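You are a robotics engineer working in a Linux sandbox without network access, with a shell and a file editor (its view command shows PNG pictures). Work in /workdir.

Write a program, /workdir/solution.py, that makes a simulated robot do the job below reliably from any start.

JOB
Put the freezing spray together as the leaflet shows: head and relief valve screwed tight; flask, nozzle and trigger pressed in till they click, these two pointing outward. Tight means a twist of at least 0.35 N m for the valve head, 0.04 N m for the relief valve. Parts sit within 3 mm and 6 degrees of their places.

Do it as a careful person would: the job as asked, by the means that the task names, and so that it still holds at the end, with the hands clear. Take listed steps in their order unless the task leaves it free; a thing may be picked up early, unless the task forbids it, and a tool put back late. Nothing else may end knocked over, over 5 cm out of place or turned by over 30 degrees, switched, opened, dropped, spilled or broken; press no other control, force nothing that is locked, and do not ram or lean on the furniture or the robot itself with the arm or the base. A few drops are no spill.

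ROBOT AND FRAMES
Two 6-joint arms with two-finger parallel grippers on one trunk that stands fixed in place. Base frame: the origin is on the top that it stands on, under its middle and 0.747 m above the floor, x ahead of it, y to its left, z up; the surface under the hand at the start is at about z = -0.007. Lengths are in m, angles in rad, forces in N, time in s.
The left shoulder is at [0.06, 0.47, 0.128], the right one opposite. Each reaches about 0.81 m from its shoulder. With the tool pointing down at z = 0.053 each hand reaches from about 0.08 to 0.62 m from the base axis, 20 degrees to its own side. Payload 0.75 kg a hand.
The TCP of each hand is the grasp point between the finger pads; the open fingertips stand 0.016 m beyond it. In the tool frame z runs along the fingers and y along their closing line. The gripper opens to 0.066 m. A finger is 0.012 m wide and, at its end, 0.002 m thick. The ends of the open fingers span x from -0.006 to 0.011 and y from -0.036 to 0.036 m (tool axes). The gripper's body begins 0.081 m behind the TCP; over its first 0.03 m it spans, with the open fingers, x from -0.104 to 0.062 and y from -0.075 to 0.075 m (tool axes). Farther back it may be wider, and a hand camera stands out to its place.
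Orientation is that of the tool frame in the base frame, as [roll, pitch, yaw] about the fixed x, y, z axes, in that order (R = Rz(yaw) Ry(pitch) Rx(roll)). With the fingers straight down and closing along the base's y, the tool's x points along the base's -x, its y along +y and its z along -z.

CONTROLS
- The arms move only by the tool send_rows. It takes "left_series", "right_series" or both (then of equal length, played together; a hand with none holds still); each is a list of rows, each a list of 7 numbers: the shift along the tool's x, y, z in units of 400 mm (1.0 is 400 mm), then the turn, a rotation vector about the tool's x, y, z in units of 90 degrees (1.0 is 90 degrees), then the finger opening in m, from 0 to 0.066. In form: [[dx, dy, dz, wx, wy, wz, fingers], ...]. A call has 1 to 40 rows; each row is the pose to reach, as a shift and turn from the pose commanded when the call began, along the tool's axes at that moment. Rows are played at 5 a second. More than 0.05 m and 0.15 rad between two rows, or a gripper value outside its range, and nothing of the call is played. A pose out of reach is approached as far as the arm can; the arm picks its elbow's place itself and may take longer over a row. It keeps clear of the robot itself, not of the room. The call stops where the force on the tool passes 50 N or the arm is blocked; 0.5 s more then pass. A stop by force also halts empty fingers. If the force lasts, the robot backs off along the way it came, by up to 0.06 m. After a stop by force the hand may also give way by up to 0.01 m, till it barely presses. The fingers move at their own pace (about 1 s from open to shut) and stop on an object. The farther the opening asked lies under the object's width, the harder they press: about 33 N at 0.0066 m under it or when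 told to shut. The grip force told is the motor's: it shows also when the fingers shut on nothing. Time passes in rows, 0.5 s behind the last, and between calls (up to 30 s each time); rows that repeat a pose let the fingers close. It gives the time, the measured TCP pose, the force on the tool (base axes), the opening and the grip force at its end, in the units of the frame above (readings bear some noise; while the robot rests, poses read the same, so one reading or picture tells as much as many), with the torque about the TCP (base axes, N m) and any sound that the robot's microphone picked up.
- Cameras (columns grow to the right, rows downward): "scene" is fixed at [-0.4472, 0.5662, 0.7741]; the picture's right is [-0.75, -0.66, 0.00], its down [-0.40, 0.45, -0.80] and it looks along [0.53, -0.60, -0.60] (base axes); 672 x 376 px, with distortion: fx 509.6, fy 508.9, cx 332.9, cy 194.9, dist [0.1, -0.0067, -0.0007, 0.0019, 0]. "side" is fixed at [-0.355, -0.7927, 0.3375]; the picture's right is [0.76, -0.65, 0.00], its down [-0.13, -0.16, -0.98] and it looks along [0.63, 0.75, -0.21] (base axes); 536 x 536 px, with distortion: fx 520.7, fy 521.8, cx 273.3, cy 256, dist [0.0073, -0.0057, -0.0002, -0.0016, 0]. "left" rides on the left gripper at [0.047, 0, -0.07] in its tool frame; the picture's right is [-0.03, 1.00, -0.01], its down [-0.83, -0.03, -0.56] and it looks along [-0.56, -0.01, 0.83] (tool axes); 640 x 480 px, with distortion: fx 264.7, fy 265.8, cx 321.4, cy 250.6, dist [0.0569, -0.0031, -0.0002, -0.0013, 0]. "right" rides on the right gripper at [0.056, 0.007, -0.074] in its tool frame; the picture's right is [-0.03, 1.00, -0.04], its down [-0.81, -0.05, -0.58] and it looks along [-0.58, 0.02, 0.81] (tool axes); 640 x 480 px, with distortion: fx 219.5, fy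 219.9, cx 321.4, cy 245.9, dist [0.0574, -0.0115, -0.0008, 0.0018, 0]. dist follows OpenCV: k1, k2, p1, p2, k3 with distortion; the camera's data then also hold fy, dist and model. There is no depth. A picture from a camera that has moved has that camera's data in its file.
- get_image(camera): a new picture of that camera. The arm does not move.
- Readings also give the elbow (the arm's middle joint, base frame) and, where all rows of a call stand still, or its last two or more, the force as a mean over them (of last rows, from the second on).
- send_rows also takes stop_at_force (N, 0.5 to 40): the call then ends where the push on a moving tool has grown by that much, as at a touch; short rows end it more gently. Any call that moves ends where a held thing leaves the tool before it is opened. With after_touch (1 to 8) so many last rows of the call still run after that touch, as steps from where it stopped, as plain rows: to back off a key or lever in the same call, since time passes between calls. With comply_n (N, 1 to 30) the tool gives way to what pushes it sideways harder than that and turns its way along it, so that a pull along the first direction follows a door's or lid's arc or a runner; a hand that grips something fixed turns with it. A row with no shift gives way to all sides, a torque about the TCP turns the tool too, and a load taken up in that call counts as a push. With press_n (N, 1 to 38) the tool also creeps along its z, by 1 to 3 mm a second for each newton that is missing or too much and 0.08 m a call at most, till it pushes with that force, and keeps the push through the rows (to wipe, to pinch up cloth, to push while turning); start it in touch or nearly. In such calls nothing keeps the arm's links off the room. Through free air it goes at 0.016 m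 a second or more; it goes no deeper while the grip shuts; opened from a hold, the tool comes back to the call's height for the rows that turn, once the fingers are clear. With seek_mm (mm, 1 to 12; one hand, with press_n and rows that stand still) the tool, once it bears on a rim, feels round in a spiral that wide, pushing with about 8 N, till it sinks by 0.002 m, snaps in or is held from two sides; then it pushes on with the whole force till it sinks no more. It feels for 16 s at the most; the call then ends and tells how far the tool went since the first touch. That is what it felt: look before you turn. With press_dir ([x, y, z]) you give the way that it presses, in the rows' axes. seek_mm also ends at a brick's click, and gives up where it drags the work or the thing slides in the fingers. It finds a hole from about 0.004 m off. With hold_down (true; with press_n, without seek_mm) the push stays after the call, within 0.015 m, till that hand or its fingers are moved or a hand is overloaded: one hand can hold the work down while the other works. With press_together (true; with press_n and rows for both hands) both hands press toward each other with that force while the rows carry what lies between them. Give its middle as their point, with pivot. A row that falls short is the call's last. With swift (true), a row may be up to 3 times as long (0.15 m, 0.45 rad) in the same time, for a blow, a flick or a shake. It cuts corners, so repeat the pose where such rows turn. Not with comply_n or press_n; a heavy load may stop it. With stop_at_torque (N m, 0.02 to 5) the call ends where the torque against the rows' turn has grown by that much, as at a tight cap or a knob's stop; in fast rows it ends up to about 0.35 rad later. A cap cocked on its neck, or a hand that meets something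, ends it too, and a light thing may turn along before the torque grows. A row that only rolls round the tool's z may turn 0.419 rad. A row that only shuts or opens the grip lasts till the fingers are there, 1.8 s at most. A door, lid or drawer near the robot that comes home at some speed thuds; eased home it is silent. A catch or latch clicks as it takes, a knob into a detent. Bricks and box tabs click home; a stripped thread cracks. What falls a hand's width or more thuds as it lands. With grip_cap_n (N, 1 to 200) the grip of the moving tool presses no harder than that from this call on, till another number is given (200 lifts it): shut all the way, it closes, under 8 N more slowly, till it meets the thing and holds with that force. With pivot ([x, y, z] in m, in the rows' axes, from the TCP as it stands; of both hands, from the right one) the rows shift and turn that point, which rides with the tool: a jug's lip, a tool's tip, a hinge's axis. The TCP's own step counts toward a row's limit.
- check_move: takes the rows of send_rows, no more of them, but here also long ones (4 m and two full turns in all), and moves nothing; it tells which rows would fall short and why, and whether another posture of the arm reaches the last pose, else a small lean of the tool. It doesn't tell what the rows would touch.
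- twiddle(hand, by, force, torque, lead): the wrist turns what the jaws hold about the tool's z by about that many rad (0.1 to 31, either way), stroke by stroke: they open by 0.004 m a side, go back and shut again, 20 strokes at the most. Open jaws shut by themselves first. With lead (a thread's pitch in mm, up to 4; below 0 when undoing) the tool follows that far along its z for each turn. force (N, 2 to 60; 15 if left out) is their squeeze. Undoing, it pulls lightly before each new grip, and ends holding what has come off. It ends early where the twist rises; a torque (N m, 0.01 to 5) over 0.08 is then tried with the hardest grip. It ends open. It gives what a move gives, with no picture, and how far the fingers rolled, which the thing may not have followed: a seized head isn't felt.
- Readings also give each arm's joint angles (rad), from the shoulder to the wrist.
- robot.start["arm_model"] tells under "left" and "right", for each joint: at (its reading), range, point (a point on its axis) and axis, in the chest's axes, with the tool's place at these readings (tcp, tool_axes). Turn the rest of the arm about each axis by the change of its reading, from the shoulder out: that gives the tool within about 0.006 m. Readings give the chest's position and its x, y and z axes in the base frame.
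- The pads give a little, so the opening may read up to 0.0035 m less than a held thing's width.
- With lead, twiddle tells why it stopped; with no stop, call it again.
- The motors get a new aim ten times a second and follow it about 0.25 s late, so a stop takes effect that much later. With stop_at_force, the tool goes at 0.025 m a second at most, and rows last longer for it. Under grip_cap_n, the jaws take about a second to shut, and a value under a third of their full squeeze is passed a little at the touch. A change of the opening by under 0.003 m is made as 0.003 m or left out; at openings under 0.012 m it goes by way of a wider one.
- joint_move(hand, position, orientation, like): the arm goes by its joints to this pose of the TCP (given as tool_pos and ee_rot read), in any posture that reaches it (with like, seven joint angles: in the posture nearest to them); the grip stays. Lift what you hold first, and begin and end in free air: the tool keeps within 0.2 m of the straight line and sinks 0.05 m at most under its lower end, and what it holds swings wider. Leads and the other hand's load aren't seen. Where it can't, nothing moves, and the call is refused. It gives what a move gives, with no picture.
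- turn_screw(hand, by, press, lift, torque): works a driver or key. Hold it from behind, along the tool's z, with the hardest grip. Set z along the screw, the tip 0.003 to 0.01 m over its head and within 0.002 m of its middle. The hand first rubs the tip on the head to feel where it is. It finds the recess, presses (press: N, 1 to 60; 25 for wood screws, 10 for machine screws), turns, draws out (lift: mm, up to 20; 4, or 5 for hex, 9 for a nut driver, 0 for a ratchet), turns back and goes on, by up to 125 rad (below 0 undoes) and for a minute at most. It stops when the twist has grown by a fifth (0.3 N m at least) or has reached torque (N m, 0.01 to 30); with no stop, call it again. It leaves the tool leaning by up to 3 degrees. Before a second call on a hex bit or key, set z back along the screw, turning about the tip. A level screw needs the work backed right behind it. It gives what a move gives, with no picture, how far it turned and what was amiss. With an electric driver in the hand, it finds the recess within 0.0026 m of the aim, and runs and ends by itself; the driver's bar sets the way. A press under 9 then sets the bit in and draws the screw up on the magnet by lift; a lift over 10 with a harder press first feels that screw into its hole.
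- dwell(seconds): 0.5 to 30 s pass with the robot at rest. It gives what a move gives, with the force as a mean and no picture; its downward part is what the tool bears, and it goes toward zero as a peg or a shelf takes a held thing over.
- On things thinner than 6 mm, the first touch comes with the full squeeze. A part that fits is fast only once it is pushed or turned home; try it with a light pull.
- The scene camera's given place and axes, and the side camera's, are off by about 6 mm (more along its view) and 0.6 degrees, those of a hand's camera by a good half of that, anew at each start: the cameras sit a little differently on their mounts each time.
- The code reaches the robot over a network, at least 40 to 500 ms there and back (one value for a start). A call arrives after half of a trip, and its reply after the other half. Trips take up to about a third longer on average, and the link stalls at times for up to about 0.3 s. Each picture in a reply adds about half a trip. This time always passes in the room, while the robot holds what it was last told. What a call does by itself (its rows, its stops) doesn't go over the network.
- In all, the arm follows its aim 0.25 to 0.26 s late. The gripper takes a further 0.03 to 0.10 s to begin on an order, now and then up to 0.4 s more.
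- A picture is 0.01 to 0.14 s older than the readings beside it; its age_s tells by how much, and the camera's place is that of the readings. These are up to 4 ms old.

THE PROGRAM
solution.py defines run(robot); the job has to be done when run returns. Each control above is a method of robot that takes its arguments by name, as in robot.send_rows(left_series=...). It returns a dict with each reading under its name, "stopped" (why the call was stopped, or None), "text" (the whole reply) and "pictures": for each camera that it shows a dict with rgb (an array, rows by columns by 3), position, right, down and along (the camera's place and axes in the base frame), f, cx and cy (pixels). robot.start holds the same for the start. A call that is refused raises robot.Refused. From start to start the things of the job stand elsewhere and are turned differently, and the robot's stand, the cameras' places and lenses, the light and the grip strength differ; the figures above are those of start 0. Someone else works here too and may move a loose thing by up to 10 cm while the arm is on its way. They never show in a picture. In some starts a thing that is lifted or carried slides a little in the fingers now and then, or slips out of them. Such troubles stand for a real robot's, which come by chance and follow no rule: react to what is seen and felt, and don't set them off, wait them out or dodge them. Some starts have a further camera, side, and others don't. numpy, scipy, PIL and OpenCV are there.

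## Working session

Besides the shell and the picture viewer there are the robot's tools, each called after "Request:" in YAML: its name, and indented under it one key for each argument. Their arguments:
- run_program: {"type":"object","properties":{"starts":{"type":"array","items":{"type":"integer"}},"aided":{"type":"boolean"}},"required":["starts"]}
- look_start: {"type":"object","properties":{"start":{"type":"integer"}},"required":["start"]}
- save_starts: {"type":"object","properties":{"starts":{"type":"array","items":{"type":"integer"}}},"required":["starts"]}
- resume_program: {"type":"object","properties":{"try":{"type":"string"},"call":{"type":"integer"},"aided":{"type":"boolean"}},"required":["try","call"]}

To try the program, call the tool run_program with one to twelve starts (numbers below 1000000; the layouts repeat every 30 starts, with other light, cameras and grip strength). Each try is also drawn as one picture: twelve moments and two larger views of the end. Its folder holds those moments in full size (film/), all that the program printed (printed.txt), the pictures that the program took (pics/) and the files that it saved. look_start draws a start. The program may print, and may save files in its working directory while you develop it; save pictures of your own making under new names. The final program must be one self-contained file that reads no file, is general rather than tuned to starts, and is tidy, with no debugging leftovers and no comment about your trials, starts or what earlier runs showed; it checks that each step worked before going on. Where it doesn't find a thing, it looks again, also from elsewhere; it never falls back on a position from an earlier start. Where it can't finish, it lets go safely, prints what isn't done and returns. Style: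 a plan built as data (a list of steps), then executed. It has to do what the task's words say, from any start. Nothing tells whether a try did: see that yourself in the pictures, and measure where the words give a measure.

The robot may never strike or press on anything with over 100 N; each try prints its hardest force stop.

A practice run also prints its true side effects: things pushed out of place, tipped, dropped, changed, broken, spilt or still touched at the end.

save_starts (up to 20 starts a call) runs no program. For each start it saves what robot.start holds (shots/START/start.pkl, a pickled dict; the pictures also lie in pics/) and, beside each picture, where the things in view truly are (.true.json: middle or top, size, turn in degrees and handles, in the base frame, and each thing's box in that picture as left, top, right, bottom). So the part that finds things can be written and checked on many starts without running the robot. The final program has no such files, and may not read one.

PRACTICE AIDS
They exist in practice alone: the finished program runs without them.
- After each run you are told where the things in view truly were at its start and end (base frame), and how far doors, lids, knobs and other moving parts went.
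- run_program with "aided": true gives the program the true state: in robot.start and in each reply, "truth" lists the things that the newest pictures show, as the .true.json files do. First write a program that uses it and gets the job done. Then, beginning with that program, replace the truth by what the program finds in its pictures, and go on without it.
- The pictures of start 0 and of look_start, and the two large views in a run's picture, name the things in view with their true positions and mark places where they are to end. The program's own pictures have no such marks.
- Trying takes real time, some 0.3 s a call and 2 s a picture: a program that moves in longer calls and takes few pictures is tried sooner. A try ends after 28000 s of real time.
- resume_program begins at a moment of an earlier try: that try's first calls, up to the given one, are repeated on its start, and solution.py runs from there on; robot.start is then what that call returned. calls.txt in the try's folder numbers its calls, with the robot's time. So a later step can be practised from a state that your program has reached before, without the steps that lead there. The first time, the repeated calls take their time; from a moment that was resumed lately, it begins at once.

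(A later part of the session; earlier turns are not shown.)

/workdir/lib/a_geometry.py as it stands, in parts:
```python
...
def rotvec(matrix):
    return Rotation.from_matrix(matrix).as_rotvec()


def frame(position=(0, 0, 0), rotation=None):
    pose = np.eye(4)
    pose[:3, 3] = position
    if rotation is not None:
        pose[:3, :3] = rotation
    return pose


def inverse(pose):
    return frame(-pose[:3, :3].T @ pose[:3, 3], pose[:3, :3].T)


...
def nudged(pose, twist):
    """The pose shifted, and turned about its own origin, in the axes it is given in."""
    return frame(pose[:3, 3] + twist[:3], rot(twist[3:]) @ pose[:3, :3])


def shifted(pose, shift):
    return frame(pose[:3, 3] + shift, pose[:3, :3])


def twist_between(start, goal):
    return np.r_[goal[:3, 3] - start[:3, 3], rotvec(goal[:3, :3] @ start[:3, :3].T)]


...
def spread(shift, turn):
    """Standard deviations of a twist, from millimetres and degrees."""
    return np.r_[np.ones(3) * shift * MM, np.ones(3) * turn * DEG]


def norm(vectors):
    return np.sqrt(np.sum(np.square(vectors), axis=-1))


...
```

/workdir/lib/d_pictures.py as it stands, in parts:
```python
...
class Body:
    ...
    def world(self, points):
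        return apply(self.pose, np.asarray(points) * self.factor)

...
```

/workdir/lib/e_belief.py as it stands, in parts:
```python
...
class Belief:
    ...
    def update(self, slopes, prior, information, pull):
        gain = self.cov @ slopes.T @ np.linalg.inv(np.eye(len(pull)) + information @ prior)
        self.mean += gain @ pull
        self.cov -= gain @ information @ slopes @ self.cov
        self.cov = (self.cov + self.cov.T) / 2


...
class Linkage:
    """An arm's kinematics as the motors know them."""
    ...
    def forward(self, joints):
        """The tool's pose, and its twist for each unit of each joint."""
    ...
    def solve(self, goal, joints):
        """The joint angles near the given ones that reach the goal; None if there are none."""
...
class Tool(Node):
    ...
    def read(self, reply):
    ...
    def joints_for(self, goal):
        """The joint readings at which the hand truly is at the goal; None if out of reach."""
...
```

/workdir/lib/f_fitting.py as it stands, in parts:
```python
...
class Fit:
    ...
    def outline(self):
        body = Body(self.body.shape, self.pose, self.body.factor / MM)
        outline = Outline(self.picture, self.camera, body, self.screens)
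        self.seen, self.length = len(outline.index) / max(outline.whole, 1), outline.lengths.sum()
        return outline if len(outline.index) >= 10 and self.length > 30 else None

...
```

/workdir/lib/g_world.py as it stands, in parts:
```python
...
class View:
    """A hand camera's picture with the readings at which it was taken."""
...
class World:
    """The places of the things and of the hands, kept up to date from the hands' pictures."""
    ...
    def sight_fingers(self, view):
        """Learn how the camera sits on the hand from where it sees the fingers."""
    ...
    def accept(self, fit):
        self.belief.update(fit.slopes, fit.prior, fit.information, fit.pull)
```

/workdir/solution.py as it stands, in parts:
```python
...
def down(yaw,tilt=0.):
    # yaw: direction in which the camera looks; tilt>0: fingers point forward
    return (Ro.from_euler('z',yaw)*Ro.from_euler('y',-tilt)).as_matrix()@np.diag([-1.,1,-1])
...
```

```bash
cd /workdir && cat > lib/h_arm.py <<'EOF'


# ---------------------------------------------------------------- the arms

class Setback(Exception):
    """A step did not go as planned."""


def pointing(yaw, tilt=0.0):
    """The tool's axes with the camera facing yaw and the fingers tilted that way from down."""
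    return rot(Z * yaw) @ rot(-Y * tilt) @ np.diag([-1.0, 1.0, -1.0])


class Arm:
    """Moves a hand to true poses, aiming past each joint's sag and friction."""

    FRICTION = np.array([3, 13, 8.5, 3.5, 4, 3]) * 1e-3

    def __init__(self, job, side):
        self.job, self.side = job, side
        self.tool = job.world.tools[side]
        self.aim, self.fingers = self.tool.joints, self.tool.opening

    @property
    def pose(self):
        return self.tool.pose

    def play(self, joints):
        """How far each joint hangs beyond its aim, and by how much friction holds it back."""
        lever = abs(self.tool.linkage.forward(joints)[1][2, 1])
        return (np.array([0, 0.06 * lever - 0.009, 0.02 * lever, 0, 0, 0]),
                self.FRICTION + np.array([0, 0.015 * (lever - 0.3), 0, 0, 0, 0]))

    def move(self, *goals, step=0.033, hold=1, **options):
        """Go through the goals along straight lines."""
        aims, pose, joints = [], self.pose, self.tool.joints
        for goal in goals:
            way = twist_between(pose, goal)
            count = int(max(norm(way[:3]) / step, norm(way[3:]) / 0.09)) + 1
            for i in range(count):
                before, joints = joints, self.tool.joints_for(nudged(pose, way * (i + 1) / count))
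                if joints is None:
                    raise Setback(f"the {self.side} arm does not reach")
                sag, friction = self.play(joints)
                sense = np.sign(joints - before) * (abs(joints - before) * count > 0.0007)
                aims.append(joints - sag + sense * friction)
            pose = goal
        return self.send(aims + aims[-1:] * hold, **options)

    def send(self, aims, touching=False, **options):
        """Play joint aims as rows."""
        for first in range(0, len(aims), 40):
            back = inverse(self.tool.linkage.forward(self.aim)[0])
            steps = [back @ self.tool.linkage.forward(aim)[0] for aim in aims[first:first + 40]]
            rows = [np.r_[s[:3, 3] / 0.4, rotvec(s[:3, :3]) / (np.pi / 2), self.fingers].tolist()
                    for s in steps]
            reply = self.job.call("send_rows", **{self.side + "_series": rows}, **options)
            self.aim = aims[first + len(rows) - 1]
            if reply["stopped"]:
                break
        if not touching:
            sag, friction = self.play(self.tool.joints)
            self.aim = np.clip(self.aim, *(self.tool.joints - sag + s * friction for s in (-1, 1)))
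        return reply

    def settle(self, goal, tolerance=0.4 * MM, lever=0.0):
        """Go to the goal until a point this far along the fingers is within tolerance."""
        for _ in range(6):
            miss = twist_between(self.pose @ frame(Z * lever), goal @ frame(Z * lever))
            if norm(miss[:3] * [1, 1, 0.5]) < tolerance and norm(miss[3:]) < 25 * tolerance:
                break
            self.move(goal, hold=2)

    def grip(self, opening, **options):
        self.fingers = float(np.clip(opening, 0, 0.066))
        return self.send([self.aim] * 3, touching=True, **options)

    def view(self):
        data = self.job.robot.get_image(camera=self.side)["pictures"][self.side]
        return View(self.tool, self.job.reply, data)
EOF
cat > w/dev.py <<'EOF'


# ======== development wrapper (not part of the final program)
import pickle,time,traceback
np.set_printoptions(precision=1,suppress=True,linewidth=220)
NAMES=dict(foot='spray foot',flask='spray flask',sleeve='insulating sleeve',ring='seal ring',tube='dip tube',head='valve head',valve='relief valve',nozzle='spray nozzle',trigger='spray trigger',stand='spray parts stand')
TRUTH={}; LOG=[]; TILES=[]; _out=open('log.txt','w')
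def say(*a): _out.write(' '.join(str(x) for x in a)+'\n'); _out.flush()
_print=print
def print(*a): say('##',*a); _print(*a)
def tpose(n):
    T=TRUTH; k=T['spray flask']['size'][2]/.127 if 'spray parts stand' not in T else T['spray parts stand']['size'][0]/.22
    t=T[NAMES[n]]; R=rot(Z*(t.get('yaw',0)+(180 if n=='trigger' else 0))*DEG)
    z=t['foot_top_z'][0] if 'foot_top_z' in t else t['top_z']-.0045*k
    return frame(np.r_[t['centre'][:2],z+(.05*k if n=='trigger' else 0)]+R@X*k*dict(nozzle=-.0285,trigger=-.0155).get(n,0),R)
def tile(fit,label='',S=200):
    o=fit.outline()
    if o is None: return None
    lo,hi=o.pixels.min(0),o.pixels.max(0); c=(lo+hi)/2; s=S*.7/max((hi-lo).max(),30)
    im=cv2.warpAffine(fit.picture.rgb[...,::-1].astype(np.uint8),np.array([[s,0,S/2-s*c[0]],[0,s,S/2-s*c[1]]]),(S,S),flags=cv2.INTER_CUBIC); im=(255*(im/255)**.8).astype(np.uint8)
    for u in o.pixels: cv2.circle(im,tuple(int(v) for v in ((u-c)*s+S/2)*8),6,(255,255,0),-1,cv2.LINE_AA,3)
    im=im[::-1,::-1].copy()
    for col,t in(((0,0,0),3),((0,255,255),1)): cv2.putText(im,f'{label} {fit.support:.2f} s{fit.seen:.1f} m{fit.surprise:.1f}',(2,12),0,.4,col,t)
    return im
class Spy:
    def __init__(s,r): s.r=r; s.start=r.start; s.Refused=r.Refused; s.note(r.start,'start',{})
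    def note(s,r,name,kw):
        TRUTH.update({t['name']:t for t in r.get('truth',[])}); LOG.append(dict(r,call=name,kw=kw,pictures={c:{**p,'rgb':None} for c,p in r.get('pictures',{}).items()}))
    def __getattr__(s,name):
        def f(**kw):
            r=getattr(s.r,name)(**kw); s.note(r,name,kw)
            if 'time' in r:
                h=kw.get('hand') or('left' if 'left_series' in kw else 'right'); o={a:(len(b) if 'series' in a else np.round(b,3).tolist()) for a,b in kw.items() if a!='hand'}
                extra=[l for l in r['text'].split('\n') if not l.startswith(('time','left_','right_','chest','left joints','right joints')) and l.strip()]
                say(f"  {len(LOG)-1} t{r['time']} {name.replace('send_rows','')}{h[0] if 'hand' in kw else ''}",str(o).replace('_series','').replace("'",''),np.array(r[h+'_tool_pos'])*1000,'F',r[h+'_ft_force'],'T',r[h+'_wrist_torque'],f"op{r[h+'_opening']*1000:.1f} g{r[h+'_gripper_force']}",*extra)
            return r
        return f
_fit=World.fit; QUIET=[0]
def _logged(self,thing,view):
    f=_fit(self,thing,view); f.label=f"{view.n}{view.tool.side[0]} {thing.name}"
    if not QUIET[0] and f.seen>0:
        say(f'    fit {f.label} sup{f.support:.2f} seen{f.seen:.2f} len{f.length:.0f} m{f.surprise:.1f}',f.twist/spread(1,1)); t=tile(f,f.label)
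        if t is not None: TILES.append(t)
    return f
World.fit=_logged
_vinit=View.__init__
def _vi(self,*a): _vinit(self,*a); self.n=len(LOG)-1
View.__init__=_vi
_run=run
def run(robot):
    t0=time.time(); c0=time.process_time()
    try: _run(Spy(robot))
    except Exception: print(traceback.format_exc())
    finally:
        print(f'{len(LOG)} calls, {time.time()-t0:.0f} s, cpu {time.process_time()-c0:.0f} s'); pickle.dump(LOG,open('log.pkl','wb'))
        for j in range(0,len(TILES),60):
            tl=TILES[j:j+60]
            while len(tl)%10: tl.append(0*tl[0])
            cv2.imwrite(f'fits{j//60}.jpg',np.vstack([np.hstack(tl[i:i+10]) for i in range(0,len(tl),10)]),[1,92])
EOF
cat > w/build.sh <<'EOF'
#!/bin/bash
# build.sh [final | experiment files...]
cd /workdir
if [ "$1" = final ]; then cat lib/*.py > solution.py; else cat lib/*.py "$@" w/dev.py > solution.py; fi
python3 -m py_compile solution.py && wc -l solution.py
EOF
chmod +x w/build.sh
cat > w/x0.py <<'EOF'


class Job:
    def __init__(self, robot):
        self.robot, self.reply = robot, robot.start
        self.world = World(robot.start)
        self.arms = {side: Arm(self, side) for side in self.world.tools}
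        for side, tool in self.world.tools.items():
            self.world.sight_fingers(View(tool, robot.start, robot.start["pictures"][side]))

    def call(self, control, **arguments):
        self.reply = getattr(self.robot, control)(**arguments)
        for tool in self.world.tools.values():
            tool.read(self.reply)
        return self.reply
    def look(s,arm,*names):
        v=arm.view(); w=s.world
        for n in names or 'foot sleeve head flask stand ring valve tube nozzle trigger'.split():
            if norm(w.things[n].pose[:3,3]-arm.pose[:3,3])>.36: continue
            f=w.fit(w.things[n],v)
            if f.support>.55 and f.seen>(.2 if names else .5): w.accept(f)
    def begin(s):
        w=s.world
        for h,sg in(('left',1),('right',-1)):
            a=s.arms[h]; P=a.pose; a.move(frame([.22,np.clip(P[1,3],-.4,.4),.24],P[:3,:3]),frame([.19,.36*sg,.22],pointing(-1.57*sg)))
        s.robot.get_image(camera='scene')
        for n,t in w.things.items():
            t.put(w.table,inverse(w.table.pose)@tpose(n),spread([5,5,.3],[.05,.05,5 if n in('head','stand') else 0]) if n in('foot','flask','sleeve','head','stand','ring','valve') else spread([5,5,1],[3,3,5]))
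        for h,sg in(('left',1),('right',-1)):
            a=s.arms[h]
            for y in(.36,.27,.18,.09): a.move(frame([.18,y*sg,.22],pointing(-1.57*sg)),hold=2); s.look(a)
            a.move(frame([.19,.36*sg,.22],pointing(-1.57*sg)))
EOF
cat > w/x1.py <<'EOF'
def run(robot):
    j=Job(robot); j.begin(); a=j.arms['right']; rng=np.random.default_rng(0)
    for i in range(7):
        g=frame([.17,0,.2]+rng.normal(size=3)*.01,pointing(1.3+rng.normal()*.4))
        for k in range(4):
            q0=a.tool.joints; want=a.tool.joints_for(g)-q0
            a.move(g,hold=2); say('miss',twist_between(g,a.pose)*1000,'want',want*1000,'left',(a.tool.joints_for(g)-a.tool.joints)*1000)
    a.grip(0)
    for p in([.33,-.47],[.5,-.5]):
        R=pointing(0); a.move(frame([.25,-.4,.22],R),frame([*p,.1],R)); z=tpose('foot')[2,3]+.0168
        g=frame([*p,z+.004],R); a.settle(g); a.move(shifted(g,-.003*Z)); C=a.tool.linkage.forward(a.aim)[0]
        for d in(0,2,4,6,8,10,12):
            aim=a.tool.linkage.solve(shifted(C,-d*MM*Z),a.aim); r=a.send([aim]*4,touching=True)
            say('press',d,(a.pose[:3,3]-[*p,z])*1000,'lead',(a.aim-a.tool.joints)*1000,'F',r['right_mean force'],'tau*10',a.tool.jacobian[:3].T@r['right_mean force']*10)
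            if r['stopped']: break
        a.move(frame([*p,.1],R))
EOF
w/build.sh w/x0.py w/x1.py
```

```text
975 solution.py
```

Request:
run_program:
  starts: [0]
  aided: true

```text
start 0: the program ran to its end; ended at 123 s after 81 calls; force stops 9, the hardest at 74 N; side effects: none; picture: runs/008_start0/film.png
truly, at the start (base frame, m): spray foot middle [0.134, -0.01, 0.006], turned -97.0 degrees; insulating sleeve middle [0.205, 0.312, 0.031], turned -121.0 degrees; seal ring middle [0.104, -0.141, 0.011]; dip tube middle [0.171, -0.178, 0.057], turned -103.0 degrees; spray flask middle [0.213, 0.189, 0.056], turned -133.0 degrees; valve head middle [0.148, 0.131, 0.018], turned -88.0 degrees; relief valve middle [0.07, -0.227, 0.017], turned -145.0 degrees; spray nozzle middle [0.074, -0.296, 0.041], turned -100.0 degrees; spray trigger middle [0.15, -0.296, 0.037], turned 80.0 degrees; drying beads tub middle [0.449, -0.695, 0.038], turned -134.0 degrees; spray parts stand middle [0.123, -0.22, 0.045], turned -100.0 degrees
truly, at the end (base frame, m): spray foot middle [0.134, -0.01, 0.006], turned -97.0 degrees; insulating sleeve middle [0.205, 0.312, 0.031], turned -121.0 degrees; seal ring middle [0.104, -0.141, 0.011]; dip tube middle [0.171, -0.178, 0.057], turned -103.0 degrees; spray flask middle [0.213, 0.189, 0.056], turned -133.0 degrees; valve head middle [0.148, 0.131, 0.018], turned -88.0 degrees; relief valve middle [0.07, -0.227, 0.017], turned -145.0 degrees; spray nozzle middle [0.074, -0.296, 0.041], turned -100.0 degrees; spray trigger middle [0.15, -0.296, 0.037], turned 80.0 degrees; drying beads tub middle [0.449, -0.695, 0.038], turned -134.0 degrees; leaflet middle [0.443, 0.026, 0.123], turned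 -84.0 degrees
Traceback (most recent call last):
  File "solution.py", line 968, in run
    try: _run(Spy(robot))
         ~~~~^^^^^^^^^^^^
  File "solution.py", line 916, in run
    a.move(frame([*p,.1],R))
    ~~~~~~^^^^^^^^^^^^^^^^^^
  File "solution.py", line 836, in move
    return self.send(aims + aims[-1:] * hold, **options)
           ~~~~~~~~~^^^^^^^^^^^^^^^^^^^^^^^^^^^^^^^^^^^^
  File "solution.py", line 845, in send
    reply = self.job.call("send_rows", **{self.side + "_series": rows}, **options)
  File "solution.py", line 880, in call
    self.reply = getattr(self.robot, control)(**arguments)
                 ~~~~~~~~~~~~~~~~~~~~~~~~~~~~^^^^^^^^^^^^^
  File "solution.py", line 947, in f
    r=getattr(s.r,name)(**kw); s.note(r,name,kw)
Refused: row 1 steps farther than a row can; nothing moved

81 calls, 99 s, cpu 4 s
```

```bash
cd /workdir && grep -E "^miss|^press" runs/008_start0/log.txt | cut -c1-190; grep -i -E "stop|block" runs/008_start0/log.txt | cut -c1-330
```

```text
miss [ 1.8 -3.6  4.6  5.2 -4.2  0.6] want [  644.5  1054.7 -1150.     -3.8    86.    871.7] left [  4.4  16.3 -11.2   2.7   0.9   5.4]
miss [-1.5  1.1  0.5  3.  -1.2  0.6] want [  4.4  16.3 -11.2   2.7   0.9   5.4] left [-3.8 -0.7  2.7  0.4  1.2 -3.1]
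miss [-1.4  0.7  0.5  1.  -0.7  0.6] want [-3.8 -0.7  2.7  0.4  1.2 -3.1] left [-3.4 -0.8  2.7  0.5 -0.8 -2.7]
miss [-0.1  0.1 -0.4 -0.9 -0.4  0.5] want [-3.4 -0.8  2.7  0.5 -0.8 -2.7] left [-0.4 -1.2  0.3  0.6 -0.   0.2]
miss [-0.2  2.9 -0.8 -0.7  4.6  0.6] want [  15.1   18.4  -54.1    0.2   34.6 -321.3] left [ -0.  -14.9  21.9  -4.3  -8.9  -0.1]
miss [ -0.4   1.8  -6.5 -11.5   1.5   0.8] want [ -0.  -14.9  21.9  -4.3  -8.9  -0.1] left [ -2.1 -14.2   1.4   1.2   1.3  -1.1]
miss [-0.7 -0.1 -1.8 -7.3 -0.   0.8] want [ -2.1 -14.2   1.4   1.2   1.3  -1.1] left [-2.  -4.2  0.6  1.8 -3.5 -0.9]
miss [-0.5  0.2  3.6 11.7  0.7  1. ] want [-2.  -4.2  0.6  1.8 -3.5 -0.9] left [ 0.3  7.5 -0.1 -3.5  3.8  0.7]
miss [-0.  -1.1  0.8  1.8 -0.8  3.5] want [  -4.2  -71.9  192.3   -3.4 -109.   358.5] left [ 0.4  5.5 -6.   0.3  2.3  3.9]
miss [-0.4 -0.2  3.3  7.3  0.  -2.6] want [ 0.4  5.5 -6.   0.3  2.3  3.9] left [-0.   6.2  1.  -1.8 -0.1 -2.7]
miss [-0.5 -0.9  1.1 -0.2  3.1 -2.6] want [-0.   6.2  1.  -1.8 -0.1 -2.7] left [ 0.7  2.9 -1.  -3.  -2.8 -2.1]
miss [ 0.5  1.4  1.4  2.5 -2.   2.4] want [ 0.7  2.9 -1.  -3.  -2.8 -2.1] left [-0.3 -4.1 11.1  1.3 -4.1  2.1]
miss [-1.   1.3  1.2  7.   3.9  4.1] want [ 38.2  21.9  -9.3   1.1  -9.8 350.1] left [-0.5  0.3  3.5 -5.3  2.2  3.4]
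miss [ 0.4 -0.  -0.3 -0.  -3.3 -2.5] want [-0.5  0.3  3.5 -5.3  2.2  3.4] left [-0.6  0.3 -1.5  3.2  1.8 -3. ]
miss [-1.2  0.3 -0.1  0.9  3.6 -2.8] want [-0.6  0.3 -1.5  3.2  1.8 -3. ] left [-1.  -0.  -0.5 -3.7  0.6 -3.9]
miss [ 0.2 -0.1 -0.1 -0.2 -1.7 -2.5] want [-1.  -0.  -0.5 -3.7  0.6 -3.9] left [-0.2  0.3 -1.   1.7  0.7 -2.6]
miss [-0.2  0.8  0.8  3.   1.4  4.7] want [ -36.9   18.6  -85.6    0.7   65.8 -749.4] left [-0.  -1.2  4.6 -2.1 -0.9  4.5]
miss [ 0.6 -0.2 -1.7 -1.7 -0.1 -2.2] want [-0.  -1.2  4.6 -2.1 -0.9  4.5] left [ 1.1 -0.4 -5.2  0.5  3.9 -1. ]
miss [ 0.8  0.2  1.4  0.6 -1.8  0.7] want [ 1.1 -0.4 -5.2  0.5  3.9 -1. ] left [ 0.8 -1.4  7.1  1.6 -4.7  1.6]
miss [-0.6 -0.4 -0.6 -2.2  2.7  4.6] want [ 0.8 -1.4  7.1  1.6 -4.7  1.6] left [-0.2  0.3 -2.6 -2.1 -0.4  4.1]
miss [-1.3  0.   2.9  0.4  1.   0.7] want [ -0.3  74.3 -88.3  -1.5  10.8 280.6] left [-2.1 -0.4 10.1 -1.1 -9.7 -1.5]
miss [-0.8  0.1  2.9  0.4  1.   0.7] want [-2.1 -0.4 10.1 -1.1 -9.7 -1.5] left [ -1.3  -1.   11.2  -1.  -10.1  -0.7]
miss [ 0.4  0.4 -1.   1.7 -3.4  0.1] want [ -1.3  -1.   11.2  -1.  -10.1  -0.7] left [-0.6  0.7 -4.7  2.9  6.4 -0.1]
miss [-0.3  1.3 -1.1  6.3  0.1  0.1] want [-0.6  0.7 -4.7  2.9  6.4 -0.1] left [-0.6  0.8 -5.2 -1.6 10.4 -0.7]
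miss [ 0.8  0.2 -4.1 -9.8  4.   5.3] want [-27.  -45.4  74.   -0.9 -22.4 482.2] left [ 2.1 -9.9  2.5 -1.2 -3.1  7.3]
miss [ 1.  -2.3  0.2 -1.5 -1.6 -2.6] want [ 2.1 -9.9  2.5 -1.2 -3.1  7.3] left [  2.4   7.4 -11.6   2.    3.1  -0. ]
miss [-0.2 -1.2  3.   3.6 -1.7 -1.9] want [  2.4   7.4 -11.6   2.    3.1  -0. ] left [-0.1  7.5 -2.2  0.7 -1.4 -1.9]
miss [ 0.4  1.1  1.4  4.7 -0.  -1.9] want [-0.1  7.5 -2.2  0.7 -1.4 -1.9] left [ 0.7 -1.7  7.3 -1.2 -1.1 -1.3]
press 0 [-0.6  0.4  0.8] lead [ 3.   5.6 -1.6 -2.6  3.6  3. ] F [1.34, -0.48, 6.23] tau*10 [ -1.3 -18.1 -18.1  -0.5  -2.2   0. ]
press 2 [-0.5  0.3 -0. ] lead [ 3.   7.3  0.5 -0.4 -2.2  2.7] F [-0.31, -2.34, 12.99] tau*10 [ -6.2 -34.1 -24.7  -3.    1.5   0. ]
press 4 [-0.5  0.3  0. ] lead [  3.   15.1   0.6  -0.2 -10.1   2.4] F [-1.11, -2.87, 18.45] tau*10 [ -7.6 -47.5 -32.2  -3.7   3.5   0. ]
press 6 [-0.6  0.4  0. ] lead [  3.   21.    2.6   0.  -17.9   0.2] F [-5.25, -1.29, 26.27] tau*10 [ -3.4 -63.2 -30.4  -1.4  12.4   0. ]
press 8 [-0.6  0.4 -0.1] lead [  3.   26.8   4.5   0.2 -24.7  -0.1] F [-4.96, -2.94, 36.8] tau*10 [ -7.7 -91.5 -52.7  -3.5  12.5   0. ]
press 10 [-0.6  0.5 -0.1] lead [  1.   32.8   6.4   0.5 -32.6  -0.4] F [-9.49, -4.16, 44.69] tau*10 [ -10.9 -107.   -49.6   -5.2   22.1    0. ]
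press 12 [-0.6  1.5  0. ] lead [ -0.   38.8   6.3  -1.3 -38.4  -3.7] F [-9.99, -3.83, 49.13] tau*10 [ -10.  -117.8  -56.1   -4.5   23.4    0. ]
press 0 [-1.2  2.9 30.1] lead [ -3.   -2.1 -17.2  -3.5  -4.   -3. ] F [-2.36, -0.01, -0.31] tau*10 [-0.7  3.4  8.8 -0.4  4.7  0. ]
press 2 [-1.   2.9 30.1] lead [ -3.    0.9 -14.7  -3.4  -8.6  -3.1] F [-0.91, 0.01, 1.9] tau*10 [-0.2 -7.5 -1.9 -0.1  1.8  0. ]
press 4 [-0.2  2.7 29.7] lead [ -3.    3.9 -14.1  -3.4  -7.1  -3.2] F [4.41, -0.15, 4.83] tau*10 [  0.6 -25.  -27.8   0.5  -8.8  -0. ]
press 6 [ 0.2  2.7 29.2] lead [ -3.    6.9 -13.7  -3.3  -6.6  -3.3] F [1.56, 0.58, 5.78] tau*10 [  3.  -26.6 -20.5   1.4  -3.1  -0. ]
press 8 [ 0.6  2.6 29. ] lead [ -3.   10.  -14.2  -3.3  -7.2  -3.4] F [-1.15, 0.67, 7.75] tau*10 [  2.6 -32.8 -16.5   1.3   2.3  -0. ]
press 10 [ 1.   2.6 28.6] lead [ -3.   13.2 -13.8  -3.2  -7.7  -3.6] F [-3.23, 0.63, 8.99] tau*10 [  1.9 -36.4 -12.7   0.9   6.3  -0. ]
press 12 [ 1.4  2.7 28.2] lead [ -3.   16.3 -13.5  -3.2  -8.2  -3.7] F [-5.69, 0.72, 10.85] tau*10 [  1.6 -42.4  -9.2   0.8  11.1   0. ]
  64 t98.5  {right: 4} [ 324.3 -468.1    9.5] F [-1.1, 2.1, 2.9] T [-0.04, -0.14, 0.05] op0.4 g2.0 stops so far: 1, the hardest at 58 N stopped in row 3 (right hand): the force on the tool passed its limit at 58 N (the readings are from after the stop); the commanded pose is now the measured one
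  65 t99.9  {right: 4} [ 325.2 -470.2  113.3] F [1.6, 0.9, -9.2] T [0.08, -0.37, -0.05] op0.0 g0.1 stops so far: 1, the hardest at 58 N
  66 t103.7  {right: 15} [ 495.2 -498.9  121.4] F [5.0, -1.0, 3.7] T [-0.14, -1.22, -0.05] op0.0 g0.0 stops so far: 2, the hardest at 58 N stopped in row 15 (right hand): the force on the tool passed its limit at 50 N (the readings are from after the stop); the commanded pose is now the measured one
  67 t105.4  {right: 6} [ 494.8 -498.7   50.3] F [-10.2, 0.5, -4.0] T [0.0, -0.36, -0.03] op0.0 g0.1 stops so far: 3, the hardest at 60 N stopped in row 6 (right hand): the force on the tool passed its limit at 60 N (the readings are from after the stop); the commanded pose is now the measured one
  68 t106.5  {right: 4} [ 495.7 -497.7   49.4] F [6.4, 0.4, -2.3] T [0.03, -0.04, -0.04] op0.0 g0.0 stops so far: 4, the hardest at 74 N stopped in row 3 (right hand): the force on the tool passed its limit at 74 N (the readings are from after the stop); the commanded pose is now the measured one
  69 t107.8  {right: 4} [ 496.1 -497.7   49.1] F [6.2, -0.8, -0.5] T [0.01, 0.22, -0.03] op0.0 g0.1 stops so far: 5, the hardest at 74 N stopped in row 4 (right hand): the force on the tool passed its limit at 68 N (the readings are from after the stop); the commanded pose is now the measured one
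  70 t109.0  {right: 4} [ 496.2 -497.4   47.3] F [3.9, -0.7, 0.4] T [0.05, 0.18, -0.07] op0.0 g0.1 stops so far: 6, the hardest at 74 N stopped in row 4 (right hand): the force on the tool passed its limit at 69 N (the readings are from after the stop); the commanded pose is now the measured one
  71 t110.3  {right: 4} [ 496.7 -496.9   46.9] F [5.8, -1.0, -0.2] T [0.01, 0.13, -0.02] op0.0 g0.0 stops so far: 7, the hardest at 74 N stopped in row 4 (right hand): the force on the tool passed its limit at 66 N (the readings are from after the stop); the commanded pose is now the measured one
  72 t111.7  {right: 4} [ 497.  -497.3   44.6] F [-2.4, -0.7, -2.4] T [0.02, -0.65, -0.07] op0.0 g0.0 stops so far: 8, the hardest at 74 N stopped in row 4 (right hand): the force on the tool passed its limit at 61 N (the readings are from after the stop); the commanded pose is now the measured one
  73 t113.0  {right: 3} [ 495.3 -497.    40.2] F [6.6, -0.1, -1.3] T [0.04, 0.14, -0.03] op0.0 g0.0 stops so far: 9, the hardest at 74 N stopped in row 3 (right hand): the force on the tool passed its limit at 56 N (the readings are from after the stop); the commanded pose is now the measured one
  74 t114.4  {right: 4} [ 495.2 -497.    40.3] F [-2.1, 0.3, -0.4] T [0.01, 0.08, -0.04] op0.0 g0.0 stops so far: 9, the hardest at 74 N
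  75 t115.9  {right: 4} [ 495.4 -497.    40.3] F [-0.6, 1.0, 2.0] T [-0.07, 0.15, -0.01] op0.0 g0.1 stops so far: 9, the hardest at 74 N
  76 t117.3  {right: 4} [ 496.2 -497.2   39.8] F [5.2, 0.4, 4.8] T [-0.07, -0.82, -0.05] op0.0 g0.0 stops so far: 9, the hardest at 74 N
  77 t118.7  {right: 4} [ 496.6 -497.2   39.3] F [0.8, 0.1, 6.3] T [-0.24, -1.5, -0.08] op0.0 g0.0 stops so far: 9, the hardest at 74 N
  78 t120.1  {right: 4} [ 497.  -497.4   39. ] F [-1.4, 0.8, 8.1] T [-0.27, -2.06, -0.08] op0.0 g0.1 stops so far: 9, the hardest at 74 N
  79 t121.6  {right: 4} [ 497.4 -497.4   38.6] F [-3.7, 0.0, 8.5] T [-0.38, -2.73, -0.13] op0.0 g0.0 stops so far: 9, the hardest at 74 N
  80 t123.0  {right: 4} [ 497.8 -497.3   38.2] F [-5.8, 1.1, 10.0] T [-0.44, -3.13, -0.12] op0.0 g0.2 stops so far: 9, the hardest at 74 N
```

View /workdir/runs/008_start0/film.png

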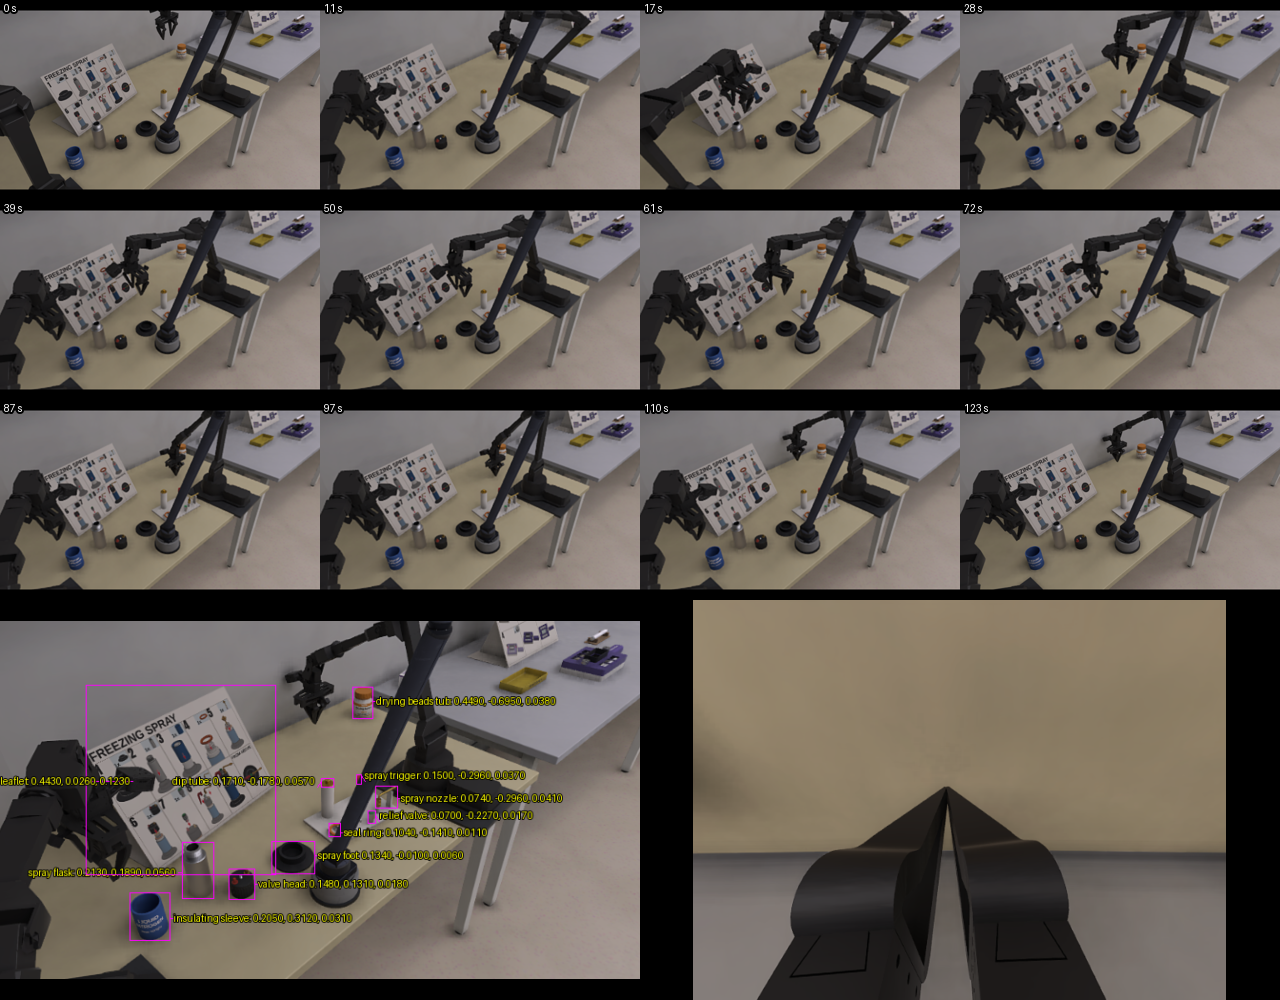

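```bash
cd /workdir && cat > w/t4.py <<'EOF'
exec(open('/workdir/w/ld.py').read())
np.set_printoptions(precision=1)
L=pickle.load(open(f'runs/{sys.argv[1]}/log.pkl','rb')); h='right'; lo,hi=int(sys.argv[2]),int(sys.argv[3])
K=Linkage(L[0]['arm_model'][h],L[0]['chest position']); C=tool(L[0],h); Q=[];QC=[]
for i,r in enumerate(L):
    if r['call']=='joint_move': C=frame(r['kw']['position'],Rotation.from_euler('xyz',r['kw']['orientation']).as_matrix())
    elif h+'_series' in r['kw']:
        row=np.array(r['kw'][h+'_series'][-1]); C=C@frame(row[:3]*.4,rot(row[3:6]*np.pi/2))
    else: continue
    if lo<=i<hi:
        q=K.solve(tool(r,h),np.array(r[h+'_joint angles'])[JOINTS]); Q.append(q); QC.append(K.solve(C,q))
Q,QC=np.array(Q)*1000,np.array(QC)*1000
for j in map(int,sys.argv[4]):
    print(j,' '.join(f'{a:.0f}>{b:.1f}({c:.1f})' for a,b,c in zip(np.diff(QC[:,j]),np.diff(Q[:,j]),(QC-Q)[1:,j])))
EOF
python3 w/t4.py 008_start0 23 53 124
```

```text
1 -16>0.2(-9.6) -16>0.2(-25.5) 49>33.0(-9.1) -31>-0.6(-40.1) -14>-10.1(-44.0) -4>-11.7(-36.5) -78>-77.8(-36.8) 31>-0.7(-5.1) 6>3.2(-2.1) 3>7.0(-6.3) 23>21.6(-4.6) -15>0.3(-19.9) 2>0.3(-18.3) -0>-0.4(-18.2) 34>19.3(-3.2) -32>-0.8(-34.1) 15>1.0(-20.1) -16>-1.6(-35.0) 104>74.9(-5.8) -16>0.5(-22.3) -16>-1.5(-37.2) 16>-0.1(-20.7) -60>-34.6(-46.2) -10>-17.3(-38.7) 31>-0.1(-7.1) 7>9.3(-9.0) -0>-0.9(-8.1) -612>-626.3(6.0) 188>184.0(10.3)
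2 17>-0.2(-0.6) 3>2.7(-0.5) -72>-75.6(3.4) 22>20.4(4.8) 1>0.8(5.3) -8>0.9(-3.5) 200>198.9(-2.7) -16>-7.1(-11.6) 17>2.2(3.2) -18>-12.0(-2.8) -19>-12.9(-8.7) 17>4.6(3.5) -16>-1.1(-11.4) 8>0.5(-3.9) -93>-89.6(-7.5) 16>9.7(-1.3) -18>-12.1(-6.9) 18>9.5(1.7) -104>-98.7(-4.1) 21>-0.8(17.9) 11>15.5(13.5) -19>0.5(-5.5) 90>70.1(14.2) 2>14.0(2.3) -17>-9.3(-5.0) -2>-9.7(2.6) 0>1.6(1.0) 1198>1189.8(9.6) 139>136.7(12.1)
4 1>2.1(4.0) -8>-0.9(-3.1) 43>43.4(-3.8) -9>-10.1(-3.0) 7>4.8(-0.6) -6>-7.4(1.0) -113>-111.7(-0.3) 7>2.6(4.3) -4>2.5(-1.7) -3>1.3(-5.8) -10>-12.0(-3.5) 8>0.6(4.0) 2>1.2(4.6) -3>-0.1(1.3) 69>67.8(2.5) -6>-4.8(0.7) 8>8.5(-0.1) -5>-4.1(-1.5) 18>20.8(-4.2) -10>0.3(-14.9) -10>-16.3(-8.6) 8>-4.0(3.7) -29>-18.9(-6.9) -3>-6.2(-3.6) 7>4.6(-1.3) -10>-0.3(-10.5) -0>-9.1(-1.4) -540>-540.3(-1.4) -327>-320.6(-7.5)
```

```bash
cd /workdir && cat > w/x1.py <<'EOF'
def run(robot):
    j=Job(robot); a=j.arms['right']
    j.call('joint_move',hand='right',position=[.17,-.08,.2],orientation=Rotation.from_matrix(pointing(1.3)).as_euler('xyz').tolist())
    for hold in(1,3,8):
        for i in range(25): j.call('send_rows',right_series=[[-.0006/.4,0,0,0,0,0,.066]]*hold)
    for i in range(15): j.call('send_rows',right_series=[[0,0,0,0,0,0,.066]]*2)
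    for i in range(20): j.call('send_rows',right_series=[[-.00002/.4,0,0,0,0,0,.066]]*2)
    for i in range(25): j.call('send_rows',right_series=[[0,.0006/.4,0,0,0,0,.066]]*2)
    for i in range(25): j.call('send_rows',right_series=[[.003/.4,0,0,0,0,0,.066]]*2)
EOF
w/build.sh w/x0.py w/x1.py
```

```text
968 solution.py
```

Request:
run_program:
  starts: [0]
  aided: true

```text
start 0: the program ran to its end; ended at 197 s after 161 calls; force stops 0; side effects: none; picture: runs/009_start0/film.png
truly, at the start (base frame, m): spray foot middle [0.134, -0.01, 0.006], turned -97.0 degrees; insulating sleeve middle [0.205, 0.312, 0.031], turned -121.0 degrees; seal ring middle [0.104, -0.141, 0.011]; dip tube middle [0.171, -0.178, 0.057], turned -103.0 degrees; spray flask middle [0.213, 0.189, 0.056], turned -133.0 degrees; valve head middle [0.148, 0.131, 0.018], turned -88.0 degrees; relief valve middle [0.07, -0.227, 0.017], turned -145.0 degrees; spray nozzle middle [0.074, -0.296, 0.041], turned -100.0 degrees; spray trigger middle [0.15, -0.296, 0.037], turned 80.0 degrees; drying beads tub middle [0.449, -0.695, 0.038], turned -134.0 degrees; spray parts stand middle [0.123, -0.22, 0.045], turned -100.0 degrees
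truly, at the end (base frame, m): spray foot middle [0.134, -0.01, 0.006], turned -97.0 degrees; insulating sleeve middle [0.205, 0.312, 0.031], turned -121.0 degrees; seal ring middle [0.104, -0.141, 0.011]; dip tube middle [0.171, -0.178, 0.057], turned -103.0 degrees; spray flask middle [0.213, 0.189, 0.056], turned -133.0 degrees; valve head middle [0.148, 0.131, 0.018], turned -88.0 degrees; relief valve middle [0.07, -0.227, 0.017], turned -145.0 degrees; spray nozzle middle [0.074, -0.296, 0.041], turned -100.0 degrees; spray trigger middle [0.15, -0.296, 0.037], turned 80.0 degrees; spray parts stand middle [0.123, -0.22, 0.045], turned -100.0 degrees; leaflet middle [0.443, 0.026, 0.123], turned -84.0 degrees
162 calls, 134 s, cpu 0 s
```

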